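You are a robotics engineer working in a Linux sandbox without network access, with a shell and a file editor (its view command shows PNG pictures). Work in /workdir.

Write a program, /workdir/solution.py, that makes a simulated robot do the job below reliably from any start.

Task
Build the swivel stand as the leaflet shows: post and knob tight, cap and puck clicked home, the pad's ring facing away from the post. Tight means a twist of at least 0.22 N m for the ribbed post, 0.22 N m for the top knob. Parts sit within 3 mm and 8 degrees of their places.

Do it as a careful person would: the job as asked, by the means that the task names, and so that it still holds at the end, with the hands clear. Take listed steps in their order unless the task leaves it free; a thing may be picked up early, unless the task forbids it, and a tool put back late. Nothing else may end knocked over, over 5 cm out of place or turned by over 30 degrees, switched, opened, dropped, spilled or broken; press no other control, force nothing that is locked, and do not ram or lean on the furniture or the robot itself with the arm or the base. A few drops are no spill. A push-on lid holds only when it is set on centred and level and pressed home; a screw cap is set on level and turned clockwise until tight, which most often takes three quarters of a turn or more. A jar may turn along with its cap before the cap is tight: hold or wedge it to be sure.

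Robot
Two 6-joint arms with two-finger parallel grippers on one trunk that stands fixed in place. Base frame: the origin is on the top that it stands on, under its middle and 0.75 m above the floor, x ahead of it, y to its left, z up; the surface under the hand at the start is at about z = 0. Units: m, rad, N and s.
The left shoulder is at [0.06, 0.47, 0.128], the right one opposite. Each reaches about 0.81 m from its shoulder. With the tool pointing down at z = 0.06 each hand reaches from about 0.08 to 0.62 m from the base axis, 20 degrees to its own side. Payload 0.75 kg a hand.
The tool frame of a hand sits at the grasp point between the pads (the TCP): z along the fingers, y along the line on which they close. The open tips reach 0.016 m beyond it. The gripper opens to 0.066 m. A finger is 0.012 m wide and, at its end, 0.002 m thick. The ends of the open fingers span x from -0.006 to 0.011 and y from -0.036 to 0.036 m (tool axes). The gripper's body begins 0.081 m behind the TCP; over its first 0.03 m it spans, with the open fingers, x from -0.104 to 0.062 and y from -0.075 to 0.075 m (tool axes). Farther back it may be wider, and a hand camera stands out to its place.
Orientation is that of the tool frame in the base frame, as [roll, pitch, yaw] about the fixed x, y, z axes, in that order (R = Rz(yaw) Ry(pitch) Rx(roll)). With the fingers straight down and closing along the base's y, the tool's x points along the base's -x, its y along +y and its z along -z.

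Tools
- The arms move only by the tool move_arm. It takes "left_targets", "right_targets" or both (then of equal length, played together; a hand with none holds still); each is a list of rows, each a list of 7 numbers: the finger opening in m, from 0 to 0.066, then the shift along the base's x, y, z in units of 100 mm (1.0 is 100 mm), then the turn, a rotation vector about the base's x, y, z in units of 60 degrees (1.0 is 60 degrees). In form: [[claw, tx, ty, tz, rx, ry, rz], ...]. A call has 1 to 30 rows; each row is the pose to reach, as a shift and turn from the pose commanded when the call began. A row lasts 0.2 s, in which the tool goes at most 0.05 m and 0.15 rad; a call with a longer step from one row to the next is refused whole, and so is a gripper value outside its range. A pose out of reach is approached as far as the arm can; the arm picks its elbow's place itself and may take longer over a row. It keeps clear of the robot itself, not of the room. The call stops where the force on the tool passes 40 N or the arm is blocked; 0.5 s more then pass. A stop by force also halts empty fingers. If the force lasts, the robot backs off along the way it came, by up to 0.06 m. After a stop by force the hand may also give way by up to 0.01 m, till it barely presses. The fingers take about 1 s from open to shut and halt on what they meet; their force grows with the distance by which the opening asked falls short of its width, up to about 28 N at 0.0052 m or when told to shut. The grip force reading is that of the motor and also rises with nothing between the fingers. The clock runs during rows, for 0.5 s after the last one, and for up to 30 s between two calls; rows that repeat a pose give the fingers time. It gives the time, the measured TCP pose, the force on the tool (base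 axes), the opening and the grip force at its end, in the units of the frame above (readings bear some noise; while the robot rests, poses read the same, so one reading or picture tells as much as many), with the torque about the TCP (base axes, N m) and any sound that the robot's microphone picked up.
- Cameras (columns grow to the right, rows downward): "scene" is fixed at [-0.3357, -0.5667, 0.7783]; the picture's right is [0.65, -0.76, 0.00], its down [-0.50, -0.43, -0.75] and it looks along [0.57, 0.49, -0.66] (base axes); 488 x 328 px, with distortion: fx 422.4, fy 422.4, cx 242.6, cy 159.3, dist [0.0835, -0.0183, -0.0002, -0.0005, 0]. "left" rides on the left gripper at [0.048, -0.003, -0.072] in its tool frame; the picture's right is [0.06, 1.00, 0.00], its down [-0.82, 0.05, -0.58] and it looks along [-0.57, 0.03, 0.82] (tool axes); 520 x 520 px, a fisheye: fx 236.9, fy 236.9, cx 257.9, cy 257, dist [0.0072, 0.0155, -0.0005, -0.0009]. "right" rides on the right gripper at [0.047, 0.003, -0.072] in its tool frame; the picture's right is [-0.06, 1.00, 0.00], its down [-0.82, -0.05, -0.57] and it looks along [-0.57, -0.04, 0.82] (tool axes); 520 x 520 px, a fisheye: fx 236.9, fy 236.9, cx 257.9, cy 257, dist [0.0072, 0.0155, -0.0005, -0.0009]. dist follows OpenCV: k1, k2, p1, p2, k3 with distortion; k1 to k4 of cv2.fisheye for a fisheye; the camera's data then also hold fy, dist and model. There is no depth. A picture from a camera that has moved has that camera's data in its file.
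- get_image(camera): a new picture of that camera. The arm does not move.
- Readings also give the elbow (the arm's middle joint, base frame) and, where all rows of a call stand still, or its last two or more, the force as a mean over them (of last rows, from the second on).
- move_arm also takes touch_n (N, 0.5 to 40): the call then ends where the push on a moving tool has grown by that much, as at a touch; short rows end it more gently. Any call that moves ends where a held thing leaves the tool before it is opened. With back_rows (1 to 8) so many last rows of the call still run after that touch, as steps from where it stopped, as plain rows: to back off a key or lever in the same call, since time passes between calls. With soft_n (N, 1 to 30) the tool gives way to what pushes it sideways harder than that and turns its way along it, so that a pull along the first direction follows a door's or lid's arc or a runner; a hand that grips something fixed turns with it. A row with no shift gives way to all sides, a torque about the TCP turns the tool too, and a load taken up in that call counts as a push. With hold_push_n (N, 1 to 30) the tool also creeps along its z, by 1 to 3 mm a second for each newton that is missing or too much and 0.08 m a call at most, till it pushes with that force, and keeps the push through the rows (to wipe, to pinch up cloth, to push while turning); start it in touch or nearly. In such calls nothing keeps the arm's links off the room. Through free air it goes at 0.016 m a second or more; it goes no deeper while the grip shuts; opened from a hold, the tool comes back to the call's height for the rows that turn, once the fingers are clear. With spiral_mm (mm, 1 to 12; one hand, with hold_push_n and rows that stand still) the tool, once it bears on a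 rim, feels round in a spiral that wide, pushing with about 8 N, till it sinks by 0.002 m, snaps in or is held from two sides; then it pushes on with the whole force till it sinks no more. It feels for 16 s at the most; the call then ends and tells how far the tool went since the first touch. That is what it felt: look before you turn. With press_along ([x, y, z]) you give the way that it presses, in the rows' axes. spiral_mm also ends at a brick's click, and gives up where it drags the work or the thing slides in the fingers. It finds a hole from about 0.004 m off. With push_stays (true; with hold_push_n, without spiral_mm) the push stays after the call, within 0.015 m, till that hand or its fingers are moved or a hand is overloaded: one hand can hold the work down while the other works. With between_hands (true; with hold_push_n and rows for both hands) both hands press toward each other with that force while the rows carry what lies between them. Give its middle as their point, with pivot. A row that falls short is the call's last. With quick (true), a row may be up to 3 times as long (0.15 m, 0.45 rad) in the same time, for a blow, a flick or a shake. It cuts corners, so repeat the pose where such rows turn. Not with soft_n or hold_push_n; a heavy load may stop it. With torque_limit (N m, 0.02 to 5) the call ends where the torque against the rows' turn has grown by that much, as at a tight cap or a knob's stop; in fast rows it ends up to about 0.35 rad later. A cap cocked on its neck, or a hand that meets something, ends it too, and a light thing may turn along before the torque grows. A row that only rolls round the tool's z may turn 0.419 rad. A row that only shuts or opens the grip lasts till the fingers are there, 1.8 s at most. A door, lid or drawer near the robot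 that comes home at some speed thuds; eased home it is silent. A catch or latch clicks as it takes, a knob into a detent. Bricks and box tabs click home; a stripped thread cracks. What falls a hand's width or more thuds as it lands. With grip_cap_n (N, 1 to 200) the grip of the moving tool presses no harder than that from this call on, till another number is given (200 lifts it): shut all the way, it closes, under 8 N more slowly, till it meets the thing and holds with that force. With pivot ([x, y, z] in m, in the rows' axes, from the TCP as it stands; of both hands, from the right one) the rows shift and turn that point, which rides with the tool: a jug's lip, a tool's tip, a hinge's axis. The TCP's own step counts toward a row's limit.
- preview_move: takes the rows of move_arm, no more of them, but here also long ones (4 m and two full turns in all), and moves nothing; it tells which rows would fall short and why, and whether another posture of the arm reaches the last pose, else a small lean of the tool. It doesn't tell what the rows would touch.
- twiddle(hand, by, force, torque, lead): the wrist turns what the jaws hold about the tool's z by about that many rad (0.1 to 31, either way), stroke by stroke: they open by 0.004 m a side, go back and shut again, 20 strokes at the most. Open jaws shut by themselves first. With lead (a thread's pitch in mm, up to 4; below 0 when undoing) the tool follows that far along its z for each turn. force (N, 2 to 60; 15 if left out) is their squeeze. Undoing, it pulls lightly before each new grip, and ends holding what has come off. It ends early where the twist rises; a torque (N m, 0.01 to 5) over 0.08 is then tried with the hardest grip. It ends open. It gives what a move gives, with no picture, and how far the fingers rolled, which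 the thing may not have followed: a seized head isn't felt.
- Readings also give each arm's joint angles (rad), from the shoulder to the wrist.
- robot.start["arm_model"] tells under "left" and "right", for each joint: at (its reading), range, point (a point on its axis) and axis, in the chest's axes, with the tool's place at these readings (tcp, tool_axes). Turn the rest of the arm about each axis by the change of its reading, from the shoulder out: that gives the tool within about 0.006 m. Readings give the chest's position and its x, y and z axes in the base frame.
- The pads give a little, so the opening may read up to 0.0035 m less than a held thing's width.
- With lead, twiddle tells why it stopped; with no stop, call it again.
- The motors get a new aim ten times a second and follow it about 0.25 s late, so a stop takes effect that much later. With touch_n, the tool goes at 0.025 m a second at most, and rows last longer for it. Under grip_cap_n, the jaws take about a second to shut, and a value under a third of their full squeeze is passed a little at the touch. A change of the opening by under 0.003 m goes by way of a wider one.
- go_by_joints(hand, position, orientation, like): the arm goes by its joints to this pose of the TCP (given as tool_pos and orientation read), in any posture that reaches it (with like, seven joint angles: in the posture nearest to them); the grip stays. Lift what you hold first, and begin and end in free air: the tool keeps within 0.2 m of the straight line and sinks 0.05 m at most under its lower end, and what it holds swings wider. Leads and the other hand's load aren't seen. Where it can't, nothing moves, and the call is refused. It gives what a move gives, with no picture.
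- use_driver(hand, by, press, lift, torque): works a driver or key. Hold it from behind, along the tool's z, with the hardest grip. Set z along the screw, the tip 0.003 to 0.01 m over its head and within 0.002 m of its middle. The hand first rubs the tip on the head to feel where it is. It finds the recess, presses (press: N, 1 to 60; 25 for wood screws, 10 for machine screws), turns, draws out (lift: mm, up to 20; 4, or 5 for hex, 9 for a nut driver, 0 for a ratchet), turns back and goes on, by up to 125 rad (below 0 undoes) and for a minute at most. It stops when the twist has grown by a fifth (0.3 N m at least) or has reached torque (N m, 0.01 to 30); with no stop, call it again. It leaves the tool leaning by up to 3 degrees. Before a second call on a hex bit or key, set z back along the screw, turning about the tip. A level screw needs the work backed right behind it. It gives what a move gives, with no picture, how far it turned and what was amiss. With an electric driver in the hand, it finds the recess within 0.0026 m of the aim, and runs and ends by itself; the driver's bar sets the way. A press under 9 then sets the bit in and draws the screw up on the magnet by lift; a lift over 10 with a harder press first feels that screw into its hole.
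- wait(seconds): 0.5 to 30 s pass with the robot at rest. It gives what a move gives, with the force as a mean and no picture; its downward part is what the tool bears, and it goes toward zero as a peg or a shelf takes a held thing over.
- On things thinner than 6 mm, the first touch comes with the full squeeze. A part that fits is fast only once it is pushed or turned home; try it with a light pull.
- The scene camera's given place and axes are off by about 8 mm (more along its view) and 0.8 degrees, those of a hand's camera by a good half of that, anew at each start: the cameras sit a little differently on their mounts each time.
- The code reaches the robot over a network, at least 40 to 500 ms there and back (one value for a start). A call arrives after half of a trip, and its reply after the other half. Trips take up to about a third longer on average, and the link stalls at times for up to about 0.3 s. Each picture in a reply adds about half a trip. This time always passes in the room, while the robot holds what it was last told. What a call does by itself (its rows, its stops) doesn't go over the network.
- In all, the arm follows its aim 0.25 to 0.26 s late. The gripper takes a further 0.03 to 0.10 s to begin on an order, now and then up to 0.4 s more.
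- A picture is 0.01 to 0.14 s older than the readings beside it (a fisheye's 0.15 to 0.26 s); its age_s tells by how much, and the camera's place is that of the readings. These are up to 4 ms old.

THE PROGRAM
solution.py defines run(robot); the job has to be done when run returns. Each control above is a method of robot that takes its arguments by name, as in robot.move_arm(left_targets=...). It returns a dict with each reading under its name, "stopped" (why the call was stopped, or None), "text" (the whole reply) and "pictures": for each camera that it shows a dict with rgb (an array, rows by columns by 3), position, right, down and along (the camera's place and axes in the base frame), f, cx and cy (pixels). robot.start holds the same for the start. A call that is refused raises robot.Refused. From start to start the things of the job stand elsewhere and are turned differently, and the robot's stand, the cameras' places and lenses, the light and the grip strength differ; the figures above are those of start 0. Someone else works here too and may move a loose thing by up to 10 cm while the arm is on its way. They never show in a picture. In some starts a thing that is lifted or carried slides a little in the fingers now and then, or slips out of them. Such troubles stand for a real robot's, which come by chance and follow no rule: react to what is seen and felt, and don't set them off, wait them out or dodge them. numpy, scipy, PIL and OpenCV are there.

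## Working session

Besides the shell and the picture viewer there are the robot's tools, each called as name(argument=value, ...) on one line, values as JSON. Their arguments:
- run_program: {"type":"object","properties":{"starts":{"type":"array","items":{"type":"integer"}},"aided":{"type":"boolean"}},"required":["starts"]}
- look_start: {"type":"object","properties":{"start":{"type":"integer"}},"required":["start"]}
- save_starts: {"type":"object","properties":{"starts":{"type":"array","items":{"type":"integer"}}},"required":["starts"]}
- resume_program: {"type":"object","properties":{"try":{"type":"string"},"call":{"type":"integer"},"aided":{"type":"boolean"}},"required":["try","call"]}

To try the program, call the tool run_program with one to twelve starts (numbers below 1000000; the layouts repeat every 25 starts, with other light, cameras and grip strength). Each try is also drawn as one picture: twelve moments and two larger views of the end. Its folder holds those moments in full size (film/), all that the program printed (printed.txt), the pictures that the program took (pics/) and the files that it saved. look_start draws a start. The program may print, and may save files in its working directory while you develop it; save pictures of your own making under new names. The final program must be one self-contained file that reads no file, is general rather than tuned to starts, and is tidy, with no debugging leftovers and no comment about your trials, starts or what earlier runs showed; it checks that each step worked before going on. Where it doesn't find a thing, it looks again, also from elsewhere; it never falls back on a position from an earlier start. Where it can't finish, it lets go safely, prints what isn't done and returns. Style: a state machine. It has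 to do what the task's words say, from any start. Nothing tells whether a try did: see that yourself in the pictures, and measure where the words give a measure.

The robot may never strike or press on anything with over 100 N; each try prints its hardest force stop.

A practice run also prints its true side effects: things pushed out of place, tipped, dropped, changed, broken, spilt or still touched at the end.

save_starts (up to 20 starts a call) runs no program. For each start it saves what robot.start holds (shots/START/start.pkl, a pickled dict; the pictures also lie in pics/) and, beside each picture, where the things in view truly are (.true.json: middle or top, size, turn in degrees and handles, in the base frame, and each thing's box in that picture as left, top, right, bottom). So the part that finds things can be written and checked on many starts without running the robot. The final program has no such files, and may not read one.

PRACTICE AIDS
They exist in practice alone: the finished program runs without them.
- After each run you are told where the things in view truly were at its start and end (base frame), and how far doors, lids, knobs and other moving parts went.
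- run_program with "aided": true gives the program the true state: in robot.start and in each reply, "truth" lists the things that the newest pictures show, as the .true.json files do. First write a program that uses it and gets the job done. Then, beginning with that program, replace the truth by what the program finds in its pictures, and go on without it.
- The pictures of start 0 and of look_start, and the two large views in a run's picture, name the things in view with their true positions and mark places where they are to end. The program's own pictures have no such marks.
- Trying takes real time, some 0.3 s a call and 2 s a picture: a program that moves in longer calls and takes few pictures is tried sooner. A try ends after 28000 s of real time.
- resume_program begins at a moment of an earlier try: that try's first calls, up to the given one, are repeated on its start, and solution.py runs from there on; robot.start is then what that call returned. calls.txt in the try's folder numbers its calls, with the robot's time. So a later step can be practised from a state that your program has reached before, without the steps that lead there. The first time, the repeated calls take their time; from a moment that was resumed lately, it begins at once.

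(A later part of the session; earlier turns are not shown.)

```bash
cd /workdir && cat src/g_plan.py
```

```text
# ---------------------------------------------------------------- the leaflet's steps

ANY_TURN = tuple(range(0, 360, 15))
LEANS = (0, 10, -10, 20, -20, 30, -30, 40, -40)


@dataclass(frozen=True)
class Grip:
    """How a part is held: the finger tips' place on it and its width there (mm), and the hand's headings.
    Some grips will only do for carrying it, not for fitting it. Axes tell which way is up on a toppled part."""
    tips: tuple
    width: float
    headings: tuple = ANY_TURN
    most_lean: float = 40
    fits: bool = True
    axes: np.ndarray = None

    @property
    def opening(self):
        return min(OPEN, (self.width + 20) * MM)

    def tool(self, heading, lean, screw=False):
        """The tool's pose in the part's frame; what is to be screwed is held on the wrist's axis."""
        rise = 5 * (np.cos(lean * DEG) + abs(np.sin(lean * DEG)))
        pinch = pose(rise * MM * UP, rz(heading * DEG) @ ry(-lean * DEG) @ DOWN)
        return pose(np.array(self.tips) * MM, self.axes) @ pinch @ pose((0 if screw else -3 * MM, 0, -11 * MM))


GRIPS = {
    "plate": [Grip((0, 0, 26), 21.5)], "slug": [Grip((0, 0, 6.5), 27)], "cover": [Grip((0, 0, 27), 40, most_lean=30)],
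    "trim": [Grip((0, 0, 2), 41)], "post": [Grip((0, 0, 20), 38)], "glide": [Grip((0, 0, 2), 38)],
    "knob": [Grip((0, 0, 4), 37.5)], "cradle": [Grip((0, 0, 16), 35.5)], "puck": [Grip((0, 0, 5.5), 27.5)],
    "cap": [Grip((0, 0, 2.5), 17.5)], "pad": [Grip((0, 0, 103), 7.5, (0, 180))],
    "socket": [Grip((0, 0, 22), 20, (0, 180)), Grip((0, 0, 22), 31.5, (90, 270))],
    "link": [Grip((0, 0, 4), 21, (0, 180))] + [Grip((x, 0, 4), 17, (0, 180), fits=False) for x in (-45, -72)],
    "collar": [Grip((0, 0, 6), 47, (5, 95, 185, 275)), Grip((*ROUND_PIN, 2), 21.5, (50, 230), fits=False),
               Grip((*SQUARE_PIN, 2), 21.5, (140, 320), fits=False)],
}
# The stand is carried by the topmost thing that is fixed to its plate, once the named part is on.
STAND_GRIPS = {"knob": Grip((0, 0, 127), 37.5), "post": Grip((0, 0, 123), 6.5), "cover": Grip((0, 0, 49), 6.5)}


def hinge_of(T):
    """The axis, of a part's own, about which it has tilted."""
    lean = cross(T[2, :3], UP)
    return unit(lean) if norm(lean) > 0.1 else np.array([0.0, 1.0, 0.0])


def toppled_grip(body):
    """A grip along the hinge, far enough from the end on which the part stands before or after it is tipped."""
    solid, up, hinge = body.solids[0], body.T[2, :3], hinge_of(body.T)
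    middle, top = (solid.low + solid.high) / 2 / MM, body.corners[:, 2].max() / MM
    pinch = min(middle, top - 9) if up[2] < -0.5 else max(middle, 9)
    return Grip(pinch * UP - 7 * up, 2 * norm(solid.half * hinge[:2]) / MM, (0, 180), fits=False,
                axes=np.c_[cross(hinge, up), hinge, up])


def tipped(solids, T, angle):
    """The pose T of a part on the table, tilted back about its hinge."""
    return shifted(on_table(solids, T[:3, :3] @ turn(-angle * hinge_of(T))), place_of(solids, T))


@dataclass(eq=False)
class Step:
    """A part goes onto its carrier from above. Sizes in mm: its seat there, and the heights above the seat
    at which it has to find its way onto a pin or into a hole. A frail carrier must not be pushed on. A lopsided
    part that slips out too early hangs on its pin and sags by some degrees."""
    name: str
    kind: str
    carrier: str
    seat: tuple
    entries: tuple
    turns: tuple = ANY_TURN
    fixing: str = "rests"
    frail: bool = False
    sag: float = 0
    body: Body = None
    done: bool = False
    moves: int = 0
    setbacks: int = 0
    silent_presses: int = 0

    def nearest_seat(self, local):
        """The right pose on the carrier that is nearest to the given one."""
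        yaws = [yaw_of(local)] if self.turns == ANY_TURN else np.array(self.turns) * DEG
        return pose(np.array(self.seat) * MM, rz(min(yaws, key=lambda yaw: abs(wrap(yaw - yaw_of(local))))))

    def sits(self, above=2.5):
        """Whether the part is square on its seat, or at most that many mm above it."""
        if not (self.body and self.body.parent and self.body.parent.kind == self.carrier):
            return False
        error = twist_between(self.nearest_seat(self.body.local), self.body.local)
        return norm(error[:2]) < 2.5 * MM and error[2] < above * MM and norm(error[3:]) < 7 * DEG


def leaflet_steps():
    return [Step(f"slug {k + 1}", "slug", "plate", (*at, 8), (4.5,)) for k, at in enumerate(POCKETS)] + [
        Step("cover", "cover", "plate", (0, 0, 5), (55, 24)),
        Step("trim ring", "trim", "plate", (0, 0, 39), (21, 6.5)),
        Step("post", "post", "plate", (0, 0, 47), (13,), fixing="screws"),
        Step("lower glide ring", "glide", "post", (0, 0, 40), (46, 32)),
        Step("collar", "collar", "post", (0, 0, 48), (38, 24), sag=22),
        Step("upper glide ring", "glide", "post", (0, 0, 66), (20, 6)),
        Step("knob", "knob", "post", (0, 0, 73.7), (12.5,), fixing="screws"),
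        Step("cradle", "cradle", "collar", (*ROUND_PIN, 10), (13,)),
        Step("link", "link", "collar", (*SQUARE_PIN, 10.3), (24, 15), turns=(0,), sag=-15),
        Step("puck", "puck", "cradle", (0, 0, 21.5), (4,), fixing="clicks"),
        Step("cap", "cap", "collar", (*SQUARE_PIN, 26.3), (8,), fixing="clicks"),
        Step("socket", "socket", "link", (*LINK_PIN, 16), (11,), turns=(0, 180), frail=True),
        Step("pad", "pad", "socket", (0, 0, 14), (22, 12), turns=(0,), frail=True)]


PAD_IN_HOLDER = Step("pad", "pad", "holder", (0, 0, 7), (21,), turns=(0, 180))


# ---------------------------------------------------------------- keeping clear of things

WALL_X, WALL_Y = 0.705, 0.612
PASSING, CLOSE = 14 * MM, 2.5 * MM


def lattice(low, high, step):
    """Points on the surface of a box, from mm."""
    axes = [np.linspace(a, b, int(np.ceil((b - a) / step)) + 1) for a, b in zip(low, high)]
    points = np.array(list(itertools.product(*axes)))
    return points[(np.isclose(points, low) | np.isclose(points, high)).any(1)] * MM


HAND_BODY = np.vstack([lattice((-45, -80, -125), (66, 80, -76), 23), lattice((30, -22, -76), (72, 22, -54), 22),
                       lattice((-107, -40, -100), (-45, 40, -78), 23), lattice((-130, -40, -160), (-45, 40, -108), 28),
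                       lattice((-50, -50, -250), (50, 50, -150), 50)])
FINGER_BODY = np.array([(x, y, 16 - back) for back in (0, 5, 11, 18, 26, 36, 48, 62, 78)
                        for x in np.linspace(-1.5 - 0.37 * back, 9 + 0.22 * back, 3)
                        for y in (0, min(2.5 + 0.47 * back, 40))]) * MM


@lru_cache
def hand_points(opening):
    return np.vstack([HAND_BODY] + [finger_points(FINGER_BODY, opening, side) for side in (1, -1)])


def surface_points(solids):
    return np.vstack([s.points(np.c_[rim, np.full(len(rim), level), np.zeros(len(rim))])[0]
                      for s in solids for rim in [s.rim(0.012)] for level in (0, 1)])


def clearance(points, bodies, far=0.05):
    """The least distance from the points to the bodies, the walls, the mast and the arms' feet."""
    least = min(far, WALL_X - points[:, 0].max(), WALL_Y - points[:, 1].max())
    low, high = points.min(0) - far, points.max(0) + far
    for body in bodies + FURNITURE:
        T = body.T
        box_corners = apply(T, body.corners)
        first, last = box_corners.min(0), box_corners.max(0)
        if (first < high).all() and (last > low).all():
            near = points[((points > first - far) & (points < last + far)).all(1)]
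            for solid in body.solids:
                least = solid.distance(apply(inverse(T @ solid.frame), near)).min(initial=least)
    return least


FURNITURE = [Body("mast", [disc(56, 0, 30, DARK), disc(32, 0, 1000, DARK)], pose())] + [
    Body("foot", [box((102, 102), 75, 0, 20, DARK), disc(72, 0, 170, DARK)], pose(SHOULDER[hand] * [1, 1, 0])) for hand in HANDS]


def posture_margin(arm, q):
    """Below zero where a joint is beyond its limit or the upper arm leans back too near the wall."""
    corner = SHOULDER[arm.hand] + rz(SIDE[arm.hand] * q[0])[:, 0] * 0.3 * np.sin(q[1])
    return min((q - JOINT_MIN).min(), (JOINT_MAX - q).min(), 10 * (WALL_Y - 0.065 - corner[1]))


def pose_cost(arm, T, rise, points, obstacles, reserve=1.0):
    """How awkward it is to come down from that far above onto the pose T; infinite where it can't be done
    with some reach and room in reserve."""
    postures = [arm.joints(shifted(T, height * UP)) for height in (0, rise)]
    margin = min(posture_margin(arm, q) for q in postures)
    if margin < 0.06 * min(reserve, 1):
        return np.inf
    swept = np.array([apply(T, points) + height * UP for height in np.arange(0, rise + 0.01, 0.015)])
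    tips, rest = (clearance(np.vstack(swept[:, (points[:, 2] > -3 * MM) == tip]), obstacles, 0.02) for tip in (True, False))
    if min(tips, rest) < CLOSE * reserve or swept[..., 2].min() < 0:
        return np.inf
    return (0.25 * abs(postures[0][5]) + abs(postures[0][3]) + 6 * max(0, 0.35 - margin)
            + 120 * max(0, 0.01 - tips) + 1e4 * (0.02 - rest) ** 2)


def viewpoint(arm, place, across, hands, bodies):
    """A pose from which the arm's camera sees the place well against the table, looking square to the vector
    across and clear of the other hand at each of its stations; None if there is none."""
    spots = place + np.array(list(itertools.product((-15, 15), (-15, 15), (-10, 25)))) * MM
    ahead, points, best, least = place - SHOULDER[arm.hand], hand_points(OPEN), None, np.inf
    for distance, swing, slope in itertools.product(np.arange(0.15, 0.34, 0.03), range(-75, 76, 15), (20, 35)):
        facing = rz(np.arctan2(ahead[1], ahead[0]) + swing * DEG)
        eye = place - distance * (facing @ ry(slope * DEG))[:, 0]
        cost = 20 * distance + 0.01 * (slope + abs(swing)) + (facing[:, 0] @ across) ** 2
        if cost < least:
            hidden = cast(bodies, eye, unit(spots - eye))[0] < norm(spots - eye) - 0.04
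            cost += 3 * hidden.mean() + 1.5 * (1 - on_free_table(ground(pose(eye), unit(spots - eye), 0)).mean())
        for lean, roll in itertools.product((10, 25, 40), range(-90, 91, 30)) if cost < least else ():
            T = pose(eye, facing @ ry(-lean * DEG) @ DOWN @ rz(roll * DEG)) @ pose(-arm.mount[:3, 3])
            sights = unit(apply(inverse(T @ arm.mount), np.vstack([spots, place * [1, 1, 0]])))
            shown = sample(arm.view, arm.lens.project(sights), cv2.INTER_NEAREST) * (sights[:, 2] > 0.5)
            total = cost + 6 * (1 - shown.mean()) + 3 * (1 - sights[:, 2].mean())
            if shown.mean() > 0.7 and total < least and arm.joints(T)[0] < 1.6 and clearance(apply(T, points), hands) > 0.035:
                total += 0.5 * pose_cost(arm, shifted(T, -0.02 * UP), 0.06, points, bodies, 8)
                if total < least:
                    best, least = T, total
    return best


def hand_pose(hand, x, y, z, heading, lean=0):
    """A pose of the left hand with the fingers down, or its mirror image for the right."""
    return pose((x, -SIDE[hand] * y, z), rz(-SIDE[hand] * heading * DEG) @ ry(-lean * DEG) @ DOWN)


def find_route(arm, goal, points, obstacles, floor):
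    """Joint angles along a way to the goal on which the points of the hand stay clear, or None. Ways that
    cross the table above the height floor are preferred."""
    start, dice = arm.T, np.random.default_rng(0)
    wanted = min([PASSING] + [clearance(apply(T, points), obstacles) - MM for T in (start, goal)])
    least_margin = min(0, posture_margin(arm, arm.q) - 0.002)

    def raised(T, height):
        return shifted(T, max(0, height - T[2, 3]) * UP)

    def detour():
        share, bearing, reach = dice.uniform(), dice.uniform(0, 1.5), dice.uniform(0.28, 0.48)
        via = hand_pose(arm.hand, 0.06 + reach * np.cos(bearing), 0.47 - reach * np.sin(bearing), dice.uniform(0.08, 0.3), -bearing / DEG)
        roll = SIDE[arm.hand] * (share * arm.q[5] + (1 - share) * arm.joints(goal)[5])
        return [shifted(start, dice.choice([0, 0.04, 0.1]) * UP), via @ pose(R=rz(roll)),
                shifted(goal, dice.choice([0, 0.04, 0.1]) * UP), goal]

    def length(way):
        places = np.array([T[:3, 3] for T in [start] + way])
        legs, too_low = np.diff(places, axis=0), np.minimum(places[1:, 2], places[:-1, 2]) < floor + hang
        return norm(legs).sum() + 0.05 * len(way) + (too_low & (norm(legs[:, :2]) > 0.03)).any()

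    hang = start[2, 3] - apply(start, points)[:, 2].min()
    ways = [[raised(start, z), raised(goal, z), goal] for z in np.arange(min(start[2, 3], goal[2, 3]), 0.32, 0.02)]
    for way in sorted(ways + [detour() for _ in range(250)], key=length):
        path = [arm.q]
        for T in way:
            path += arm.line(path[-1], T)
        if min(posture_margin(arm, q) for q in path) >= least_margin:
            swept = np.vstack([apply(arm.true_pose(q), points) for q in path])
            if swept[:, 2].min() > min(0.008, apply(start, points)[:, 2].min() - MM) and clearance(swept, obstacles, PASSING) >= wanted:
                return path[1:]
    return None
```

```bash
cd /workdir && cp -r src tmp/src_030 && for n in 554 598 1206 1211 1232 1243 1257; do sed -n "$((n-5)),$((n+4))p" tmp/built.py; echo ------; done; grep -n "DEV" src/c_vision.py src/d_arm.py src/e_world.py src/f_find.py | cut -c1-170; cat tmp/sol_dev.py; cat tmp/lint.py | head -40
```

```text
def agreement(views, bodies, within=1.0, least=10.0):
    """The share of the bodies' outline that was seen where it is expected; nan if too little is in view.
    Views are the edges found in each of some photos."""
    matched = [sum(edges[body].matched(photo.camera, body.T, within) for body in bodies) for photo, edges in views.items()]
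    expected = np.array([sum(edges[body].expected for body in bodies) for edges in views.values()])
    if expected.sum() < least:
        return np.nan
    return np.sqrt(expected) @ (matched / np.maximum(expected, 6.0)) / (np.sqrt(expected).sum() + 1e-9)
------
    slope = profile[:, 2:] - profile[:, :-2]
    strength = norm(slope)
    # A shadow may turn the contrast round within one paint, and leave only the hue to tell a thing from the table.
    either_way = 0.7 * np.equal(*(paint + 1) // 2)[:, None]
    hue = (np.sign(paint[1]) - np.sign(paint[0]))[:, None] * (slope @ (0.7, 0, -0.7))
    right_way = np.clip(2.5 * np.maximum((slope * unit(contrast)[:, None]).sum(2), hue) / (strength + 1e-9), either_way, 1)
    before, at, after = strength[:, :-2], strength[:, 1:-1], strength[:, 2:]
    merit = (np.sqrt(at) * right_way[:, 1:-1] * np.exp(-0.7 * (offsets[2:-2] / reach) ** 2)
             * ((at >= before) & (at > after) & (at > 0.012) & photo.shows(track[:, 2:-2])))
    best = np.arange(len(rows)), merit.argmax(1)
------
        self.open = {photo: photo.free & ~hidden_by(known, photo) for photo in photos}
        self.low, self.high = self.occupancy(5 * MM), self.occupancy(18 * MM)

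    def occupancy(self, height):
        """A plan of the table at that height: 1 for clutter, -1 for none and 0 where no photo tells."""
        grid = np.stack(np.meshgrid(*map(np.arange, TABLE_LOW, TABLE_HIGH, (CELL, CELL)), [height], indexing="ij"), -1)[:, :, 0]
        total = weights = 0
        for photo, camera in self.cameras.items():
            points = apply(inverse(camera), grid)
            pixels = photo.lens.project(points)
------
        grid = np.stack(np.meshgrid(*map(np.arange, TABLE_LOW, TABLE_HIGH, (CELL, CELL)), [height], indexing="ij"), -1)[:, :, 0]
        total = weights = 0
        for photo, camera in self.cameras.items():
            points = apply(inverse(camera), grid)
            pixels = photo.lens.project(points)
            weight = sample(self.open[photo], pixels, cv2.INTER_NEAREST) * np.minimum(camera[2, 3] / norm(points), 0.85) ** 4
            total, weights = total + weight * sample(photo.clutter, pixels), weights + weight
        sure = np.clip((total / (weights + 1e-9) - 0.55) / 0.25, -1, 1)
        return (sure * np.minimum(1, weights / 0.08) * on_free_table(grid)).astype(np.float32)

------
            yield np.r_[TABLE_LOW + CELL * np.array([row, column]), 0], yaws[matches[:, row, column].argmax()]
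            cv2.circle(best, (int(column), int(row)), 10, 0, -1)

    def best_photos(self, body, count=4):
        def merit(photo):
            sight = apply(inverse(self.cameras[photo]), body.T[:3, 3] + [[0, 0, 0.01], [0.012, 0, 0], [-0.006, 0.01, 0], [-0.006, -0.01, 0]])
            return sample(self.open[photo], photo.lens.project(sight), cv2.INTER_NEAREST).mean() ** 2 / norm(sight[0])
        return [photo for photo in sorted(self.photos, key=merit, reverse=True)[:count] if merit(photo) > 0]

    def fit(self, body):
------
        photos, prior = self.best_photos(body), np.diag(spread(6, 15) ** 2)
        bodies = [body] + [other for other in self.known if norm(other.T[:2, 3] - body.T[:2, 3]) < 0.25]
        for reach in (12, 6, 3, 2) if body.dropped else (6, 3, 2):
            views = {photo: find_edges(photo, [body], bodies, reach) for photo in photos}
            for _ in range(3):
                terms = [edges[body].normal_equations(self.cameras[photo], body.T, reach / 2) for photo, edges in views.items()]
                H, g = sum((t[0] for t in terms), np.zeros((6, 6))), sum((t[1] for t in terms), np.zeros(6))
                body.local = nudged(body.local, -np.linalg.solve(np.eye(6) + prior @ H, prior @ g))
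        outline = np.mean([agreement({photo: views[photo]}, [body], 1.5, 0) for photo in photos] or 0)
        paint = np.mean([self.likeness(body, photo) for photo in photos] or 0)
------
        camera = self.cameras[photo]
        outline = photo.lens.project(apply(inverse(camera) @ body.T, body.corners))
        low, high = (np.clip(a, 0, len(photo.free) - 1).astype(int) for a in (outline.min(0) - 7, outline.max(0) + 7))
        window = np.s_[low[1]:high[1] + 1, low[0]:high[0] + 1]
        pixels = np.mgrid[window][::-1].transpose(1, 2, 0)
        paint = cast([body], camera[:3, 3], photo.lens.rays(pixels.reshape(-1, 2)) @ camera[:3, :3].T)[1].reshape(pixels.shape[:2])
        red, green, blue = cv2.split(photo.colour[window])
        clutter, usable = photo.clutter[window], self.open[photo][window] > 0
        near, far = (cv2.dilate((paint > 0).astype(np.uint8), np.ones((n, n), np.uint8)) > 0 for n in (3, 11))
        dark, reddish = np.clip((0.95 - red) / 0.2, 0, 1), np.clip(red / (green + 0.01) - 1.8, 0, 1)
------
src/c_vision.py:140:        self.rgb = rgb  # DEV
src/c_vision.py:197:    codes: np.ndarray = None  # DEV
src/c_vision.py:242:    codes = []  # DEV
src/c_vision.py:252:                codes.append(np.c_[marks, np.full((len(marks), 2), [body.solids.index(solid), shape is not solid])])  # DEV
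src/c_vision.py:254:    codes = np.vstack(codes)[photo.shows(lens.project(rows[:, 3:6]))]  # DEV
src/c_vision.py:267:    codes = codes[keep]  # DEV
src/c_vision.py:296:        edges[body].codes = codes[hit]  # DEV
src/e_world.py:210:        trace_photo(views, seen)  # DEV
src/e_world.py:235:        note("      refit", body.kind, fits[0][0], score, twist_between(present, best) * 1e3)  # DEV
src/f_find.py:82:        note("      hole", "top" if end else "foot", width, weight)  # DEV
src/f_find.py:92:        self.trials = []  # DEV
src/f_find.py:141:        body.detail = outline, paint  # DEV
src/f_find.py:172:                self.trials.append((fits[-1][0], trial))  # DEV
src/f_find.py:188:        self.fits = fits  # DEV
src/f_find.py:189:        note("   search", [(wanted[i].kind, round(float(scores[i, k]), 2)) for i, k in zip(*linear_sum_assignment(-scores))])  # DEV
import sys; sys.path.insert(0,'/workdir')
import dev
from dev import *
T0=time.time(); COUNT=[0]; plain=dev.note
class Enough(Exception): pass
def counted(*a):
    plain(*a); COUNT[0]+=a[0]=='SETBACK'
    if COUNT[0]>9 or time.time()-T0>100*60: raise Enough
dev.note=counted
def run(robot):
    robot=Rec(robot); ROBOT[:]=[robot]; J=Job(robot)
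    try: J.work(J.survey)
    except Enough: print('enough',J.step and J.step.name)
    print('next',J.step and J.step.name,'sounds',''.join(s[0] for s in J.sounds),'setbacks',COUNT[0],'min',round((time.time()-T0)/60))
import ast,re,sys,collections
s=open(sys.argv[1]).read(); t=ast.parse(s); words=collections.Counter(re.findall(r'[A-Za-z_]\w*',re.sub(r'""".*?"""','',s,flags=re.S)))
loads=collections.Counter([n.id for n in ast.walk(t) if isinstance(n,ast.Name) and isinstance(n.ctx,ast.Load)]+[n.attr for n in ast.walk(t) if isinstance(n,ast.Attribute) and isinstance(n.ctx,ast.Load)])
for n in ast.walk(t):
    if isinstance(n,(ast.FunctionDef,ast.ClassDef)) and not loads[n.name] and not n.name.startswith('__'): print('unused def',n.name)
    if isinstance(n,ast.alias) and not loads[n.asname or n.name]: print('unused import',n.name)
    if isinstance(n,ast.Attribute) and isinstance(n.ctx,ast.Store) and not loads[n.attr]: print('unused attr',n.attr)
    if isinstance(n,ast.Name) and isinstance(n.ctx,ast.Store) and not loads[n.id] and n.id!='_': print('unused name',n.id,n.lineno)
    if isinstance(n,ast.FunctionDef):
        L={m.id for m in ast.walk(n) if isinstance(m,ast.Name) and isinstance(m.ctx,ast.Load)}
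        for v in {m.id for m in ast.walk(n) if isinstance(m,ast.Name) and isinstance(m.ctx,ast.Store)}|{a.arg for a in n.args.args}:
            if v not in L and v not in('_','self'): print('unused local',n.name,v)
import builtins
defs={n.id for n in ast.walk(t) if isinstance(n,ast.Name) and isinstance(n.ctx,ast.Store)}|{n.name for n in ast.walk(t) if isinstance(n,(ast.FunctionDef,ast.ClassDef,ast.ExceptHandler))}|{n.arg for n in ast.walk(t) if isinstance(n,ast.arg)}|{n.asname or n.name for n in ast.walk(t) if isinstance(n,ast.alias)}|set(dir(builtins))
print('undefined',{n.id for n in ast.walk(t) if isinstance(n,ast.Name)}-defs)
for i,l in enumerate(s.split('\n'),1):
    if len(l)>120: print(i,l)
print('--- comments')
for i,l in enumerate(s.split('\n'),1):
    if '#' in l and '# ---' not in l: print(i,l.strip()[:140])
```

```bash
cd /workdir && cat src/d_arm.py
```

```text
# ---------------------------------------------------------------- arms

SLACK = np.array([4.0, 12.5, 6, 3, 3.5, 6]) * 1e-3
STIFFNESS = np.array([120.0, 210, 190, 25, 50, 20])
SHOULDER_ONLY = np.eye(6)[1]
TOUCH = 8.5
ROW_SHIFT, ROW_TURN, ROW_ROLL, MAX_ROWS = 0.046, 0.138, 0.38, 30


class Setback(Exception):
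    """A step did not go as planned; the state machine looks again and tries anew."""


def camera_pose(picture):
    u, _, v = np.linalg.svd(np.stack([picture["right"], picture["down"], picture["along"]], 1))
    return pose(picture["position"], u @ v)


class Arm:
    """One arm: its readings, the errors between them and the truth, and the play that friction causes."""
    kind, parent, anchored, hover, load_width = "arm", None, False, 0.0, 0.0

    def __init__(self, robot, hand, sounds):
        self.robot, self.hand, self.sounds, self.slot = robot, hand, sounds, None
        self.offsets, self.drift, self.base = np.zeros(6), np.zeros(6), np.eye(4)
        self.read(robot.start)
        picture = robot.start["pictures"][hand]
        self.mount = find_mount(picture, inverse(forward(hand, self.q)) @ camera_pose(picture), self.width)
        self.lens = Lens(picture)
        self.view = free_view(self.lens, self.mount, OPEN, picture["rgb"].shape[:2])
        self.aim, self.opening = self.q.copy(), OPEN
        self.bias, self.slack = np.zeros(6), SLACK.copy()

    # ---- from readings to the truth

    def true_pose(self, q):
        return self.base @ forward(self.hand, q + self.offsets + self.drift)

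    def joints(self, T):
        """The joint readings at which the tool truly is at T."""
        return joints_for(self.hand, inverse(self.base) @ T) - self.offsets - self.drift

    def margin(self, T):
        """How far (rad) the tightest joint is from its limit; below zero T is out of reach."""
        q = self.joints(T)
        return min((q - JOINT_MIN).min(), (JOINT_MAX - q).min())

    def effect(self, q=None):
        _, axes, points = joint_axes(self.hand, (self.q if q is None else q) + self.offsets + self.drift)
        joints = adjoint(self.base) @ np.vstack([cross(points, axes).T, axes.T])
        return np.hstack([joints, joints, adjoint(self.base @ pose(SHOULDER[self.hand]))])

    def correct(self, step):
        shoulder = SHOULDER[self.hand]
        self.offsets, self.drift = self.offsets + step[:6], self.drift + step[6:12]
        self.base = self.base @ pose(shoulder + step[12:15], turn(step[15:])) @ pose(-shoulder)
        self.T = self.true_pose(self.q)

    def listen(self, reply):
        self.sounds.extend(re.findall("snap|pop", str(reply.get("heard"))))

    def read(self, reply):
        R = Rotation.from_euler("xyz", reply[f"{self.hand}_orientation"]).as_matrix()
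        self.reply, self.width = reply, reply[f"{self.hand}_grip_width"]
        self.listen(reply)
        self.q = joints_for(self.hand, pose(reply[f"{self.hand}_tool_pos"], R))
        self.T = self.true_pose(self.q)

    def photograph(self):
        reply = self.robot.get_image(camera=self.hand)
        self.listen(reply)
        return Photo(reply["pictures"][self.hand]["rgb"], self)

    # ---- moving

    def timed(self, aims, pace):
        """Rows of joint angles along a polyline of aims, eased at both ends."""
        aims = np.vstack([self.aim, aims])
        poses = [forward(self.hand, aim) for aim in aims]
        steps = np.array([twist_between(a, b) for a, b in zip(poses, poses[1:])])
        times = np.r_[0, np.cumsum(np.maximum(norm(steps[:, :3]) / ROW_SHIFT, norm(steps[:, 3:]) / ROW_TURN) + 1e-9)]
        speeds = np.ones(1)
        while speeds.sum() * 0.2 * pace < times[-1]:
            ramp = np.arange(len(speeds) + 1)
            speeds = np.minimum(1 + 2 * np.minimum(ramp, ramp[::-1]), 5)
        marks = np.cumsum(speeds) / speeds.sum() * times[-1]
        return list(np.stack([np.interp(marks, times, column) for column in aims.T], 1))

    def play(self, rows):
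        for first in range(0, len(rows), MAX_ROWS):
            start, part = forward(self.hand, self.aim), rows[first:first + MAX_ROWS]
            twists = np.array([twist_between(start, forward(self.hand, aim)) for aim in part])
            targets = np.c_[np.full(len(part), self.opening), twists[:, :3] * 10, twists[:, 3:] / (60 * DEG)]
            self.read(self.robot.move_arm(**{f"{self.hand}_targets": targets.tolist()}))
            self.aim = part[-1].copy()
            if self.reply["stopped"] or f"{self.hand} hand out of reach" in self.reply["text"]:
                self.aim, self.anchored = self.q + self.bias, False
                raise Setback(f"the {self.hand} arm {self.reply['stopped'] or 'fell short'}")

    def follow(self, path, pace=1.0, free=True):
        """Take the joints through the path, each led by its friction. In free air that lead is then learnt
        from where they got to, and taken off again so that they don't creep."""
        start, place, aim, aims = self.q, self.q, self.aim, []
        heading = np.zeros(6)
        for q in path:
            moves = abs(q - place) > (1e-6 if q is path[-1] else 0.003)
            heading = np.where(moves, np.sign(q - place), heading)
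            lead = self.bias + heading * self.slack
            if not aims:
                aims.append(np.where(moves, place + lead, aim))
            place, aim = np.where(moves, q, place), np.where(moves, q + lead, aim)
            aims.append(aim)
        self.play(self.timed(aims, pace) + ([aim, aim, aim - heading * self.slack] if free else [aim]))
        if free and self.reply[f"{self.hand}_force"][2] > TOUCH:
            raise Setback(f"the {self.hand} hand rests on something")
        if free:
            surprise, long_way = (place - self.q) * abs(heading), min(1.0, abs(self.q - start).max() / 0.3)
            self.bias += surprise * (0.4 + 0.6 * long_way)
            self.slack = np.clip(self.slack + heading * surprise * 0.4 * (1 - long_way), 0.3 * SLACK, 2.2 * SLACK)

    def line(self, q, T):
        """Joint angles along the way from the posture q to the pose T: straight but for the even turning of the
        waist and the wrist."""
        goal, even = self.joints(T), np.array([1, 0, 0, 0, 0, 1])
        ends = [self.true_pose(end * (1 - even)) for end in (q, goal)]
        twist, way = twist_between(*ends), goal - q
        count = int(max(norm(twist[:3]) / 0.02, norm(twist[3:]) / 0.1, abs(way[0]) / 0.05, abs(way[5]) / 0.15)) + 1
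        return [self.joints(nudged(ends[0], share * twist)) + even * (q + share * way)
                for share in np.arange(1, count + 1) / count]

    def go(self, *poses, pace=1.0, free=True):
        path = [self.q]
        for T in poses:
            path += self.line(path[-1], T)
        self.follow(path[1:], pace, free)

    def trim(self, q, T, point, level, exact=()):
        """The joint steps from q that bring a point of the tool to its place at T. Each joint that moves
        lands a little off, so as few as will do are moved."""
        now = self.true_pose(q)
        here = pose(apply(now, point), now[:3, :3])
        weights = 1 / np.array([0.2 * MM, 0.2 * MM, level, 0.008, 0.008, 0.008])
        J = weights[:, None] * (adjoint(pose(-here[:3, 3])) @ self.effect(q)[:, :6])
        error = weights * twist_between(here, pose(apply(T, point), T[:3, :3]))
        loaded = np.clip((self.aim - self.q - self.bias) / self.slack, -1, 1)
        rough, choices = np.isin(range(6), exact, invert=True), []
        for used in itertools.product((0, 1), repeat=6):
            if any(used * rough):
                step = np.linalg.lstsq(J * used, error, rcond=1e-9)[0] * used
                scatter = used * rough * norm(J.T) * (0.5e-3 + 0.06 * self.slack * abs(np.sign(step) - loaded))
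                choices.append((norm(J @ step - error) ** 2 + norm(scatter) ** 2, step))
        return min(choices, key=lambda choice: choice[0])[1]

    def is_at(self, q, T, point, within, level):
        now = self.true_pose(q)
        error = apply(now, point) - apply(T, point)
        return norm(error[:2]) < within and abs(error[2]) < level and norm(twist_between(now, T)[3:]) < 0.02

    def settle(self, T, point, within, level):
        for _ in range(6):
            if self.is_at(self.q, T, point, within, level):
                return
            self.follow([self.q + self.trim(self.q, T, point, level * 0.2 * MM / within)])

    def swung(self, q, point, height):
        """The posture in which the shoulder alone has brought a point of the tool to that height."""
        for _ in range(3):
            place = apply(self.true_pose(q), point)
            q = q + SHOULDER_ONLY * (place[2] - height) / norm(place[:2] - SHOULDER[self.hand][:2])
        return q

    def approach(self, T, point, height):
        """Go straight to that height above T, on the arc along which the shoulder swings down to it."""
        self.go(self.true_pose(self.swung(self.joints(T), point, apply(T, point)[2] + height)), pace=0.4)

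    def swing_down(self, point, height):
        """Lower by one joint, so that the way is the same however friction delays it."""
        self.follow([self.swung(self.q, point, height)], pace=0.15, free=False)

    def swing_on(self, point, height):
        """Carry on a swing down; as the joint is already led by its friction, the way is exact."""
        aim = self.aim + self.swung(self.q, point, height) - self.q
        self.play(self.timed([aim], 0.15) + [aim])

    def swing_to(self, point, height):
        for _ in range(3):
            if abs(apply(self.T, point)[2] - height) > 1.2 * MM:
                self.follow([self.swung(self.q, point, height)], pace=0.15)

    def swing_up(self, point, height):
        for _ in range(5):
            if apply(self.T, point)[2] < height:
                self.follow([self.swung(self.q, point, height + 3 * MM)], pace=0.3)

    def line_up(self, T, point, within):
        """Trim the other joints until a swing of the shoulder will bring the point to its place at T."""
        level = apply(T, point)[2]
        for attempt in range(8):
            self.swing_up(point, level + 2 * MM)
            q = self.swung(self.q, point, level)
            if self.is_at(q, T, point, within * (1 + attempt / 6), MM):
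                return
            step = self.trim(q, T, point, 0.2 * MM, exact=[1]) * (1 - SHOULDER_ONLY)
            sink = apply(self.T, point)[2] - apply(self.true_pose(self.q + step), point)[2]
            if abs(sink) > 8 * MM or abs(step).max() > 0.05:
                self.approach(T, point, 7 * MM)
            else:
                self.swing_up(point, level + MM + sink)
                self.follow([self.q + step])

    def press(self, force):
        """Push straight down on what the hand rests on, with about that force and no other load."""
        roll = self.aim[5]
        aim = self.q + self.bias - jacobian(self.hand, self.q + self.offsets)[2] * force / STIFFNESS
        self.play(self.timed([np.r_[aim[:5], roll if force else aim[5]]], 0.3))

    def sink(self, depth):
        """Go down by that much, or until a touch."""
        rows = [[self.opening, 0, 0, -10 * way, 0, 0, 0] for way in np.linspace(0, depth, MAX_ROWS)]
        self.read(self.robot.move_arm(**{f"{self.hand}_targets": rows}, touch_n=TOUCH))
        self.aim = self.q + self.bias

    @property
    def roll(self):
        """The wrist's angle, clockwise from above."""
        return SIDE[self.hand] * self.aim[5]

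    def roll_to(self, angle, pace=1.0):
        """Turn the wrist alone; gives the torque (N m) that then holds it back."""
        count = int(abs(angle - self.roll) / (ROW_ROLL * pace)) + 1
        self.play(np.linspace(self.aim, np.r_[self.aim[:5], SIDE[self.hand] * angle], count + 1)[1:])
        return self.reply[f"{self.hand}_torque"][2]

    def open_to(self, opening):
        self.opening = float(np.clip(opening, 0, OPEN))
        self.play([self.aim] * 2)

    def anchor(self):
        """Command the present pose outright, so that the aim is known exactly."""
        T = forward(self.hand, self.aim)
        self.read(self.robot.go_by_joints(hand=self.hand, position=T[:3, 3].tolist(),
                                          orientation=Rotation.from_matrix(T[:3, :3]).as_euler("xyz").tolist(),
                                          like=np.insert(self.aim, 2, 0).tolist()))
        self.anchored = True
```

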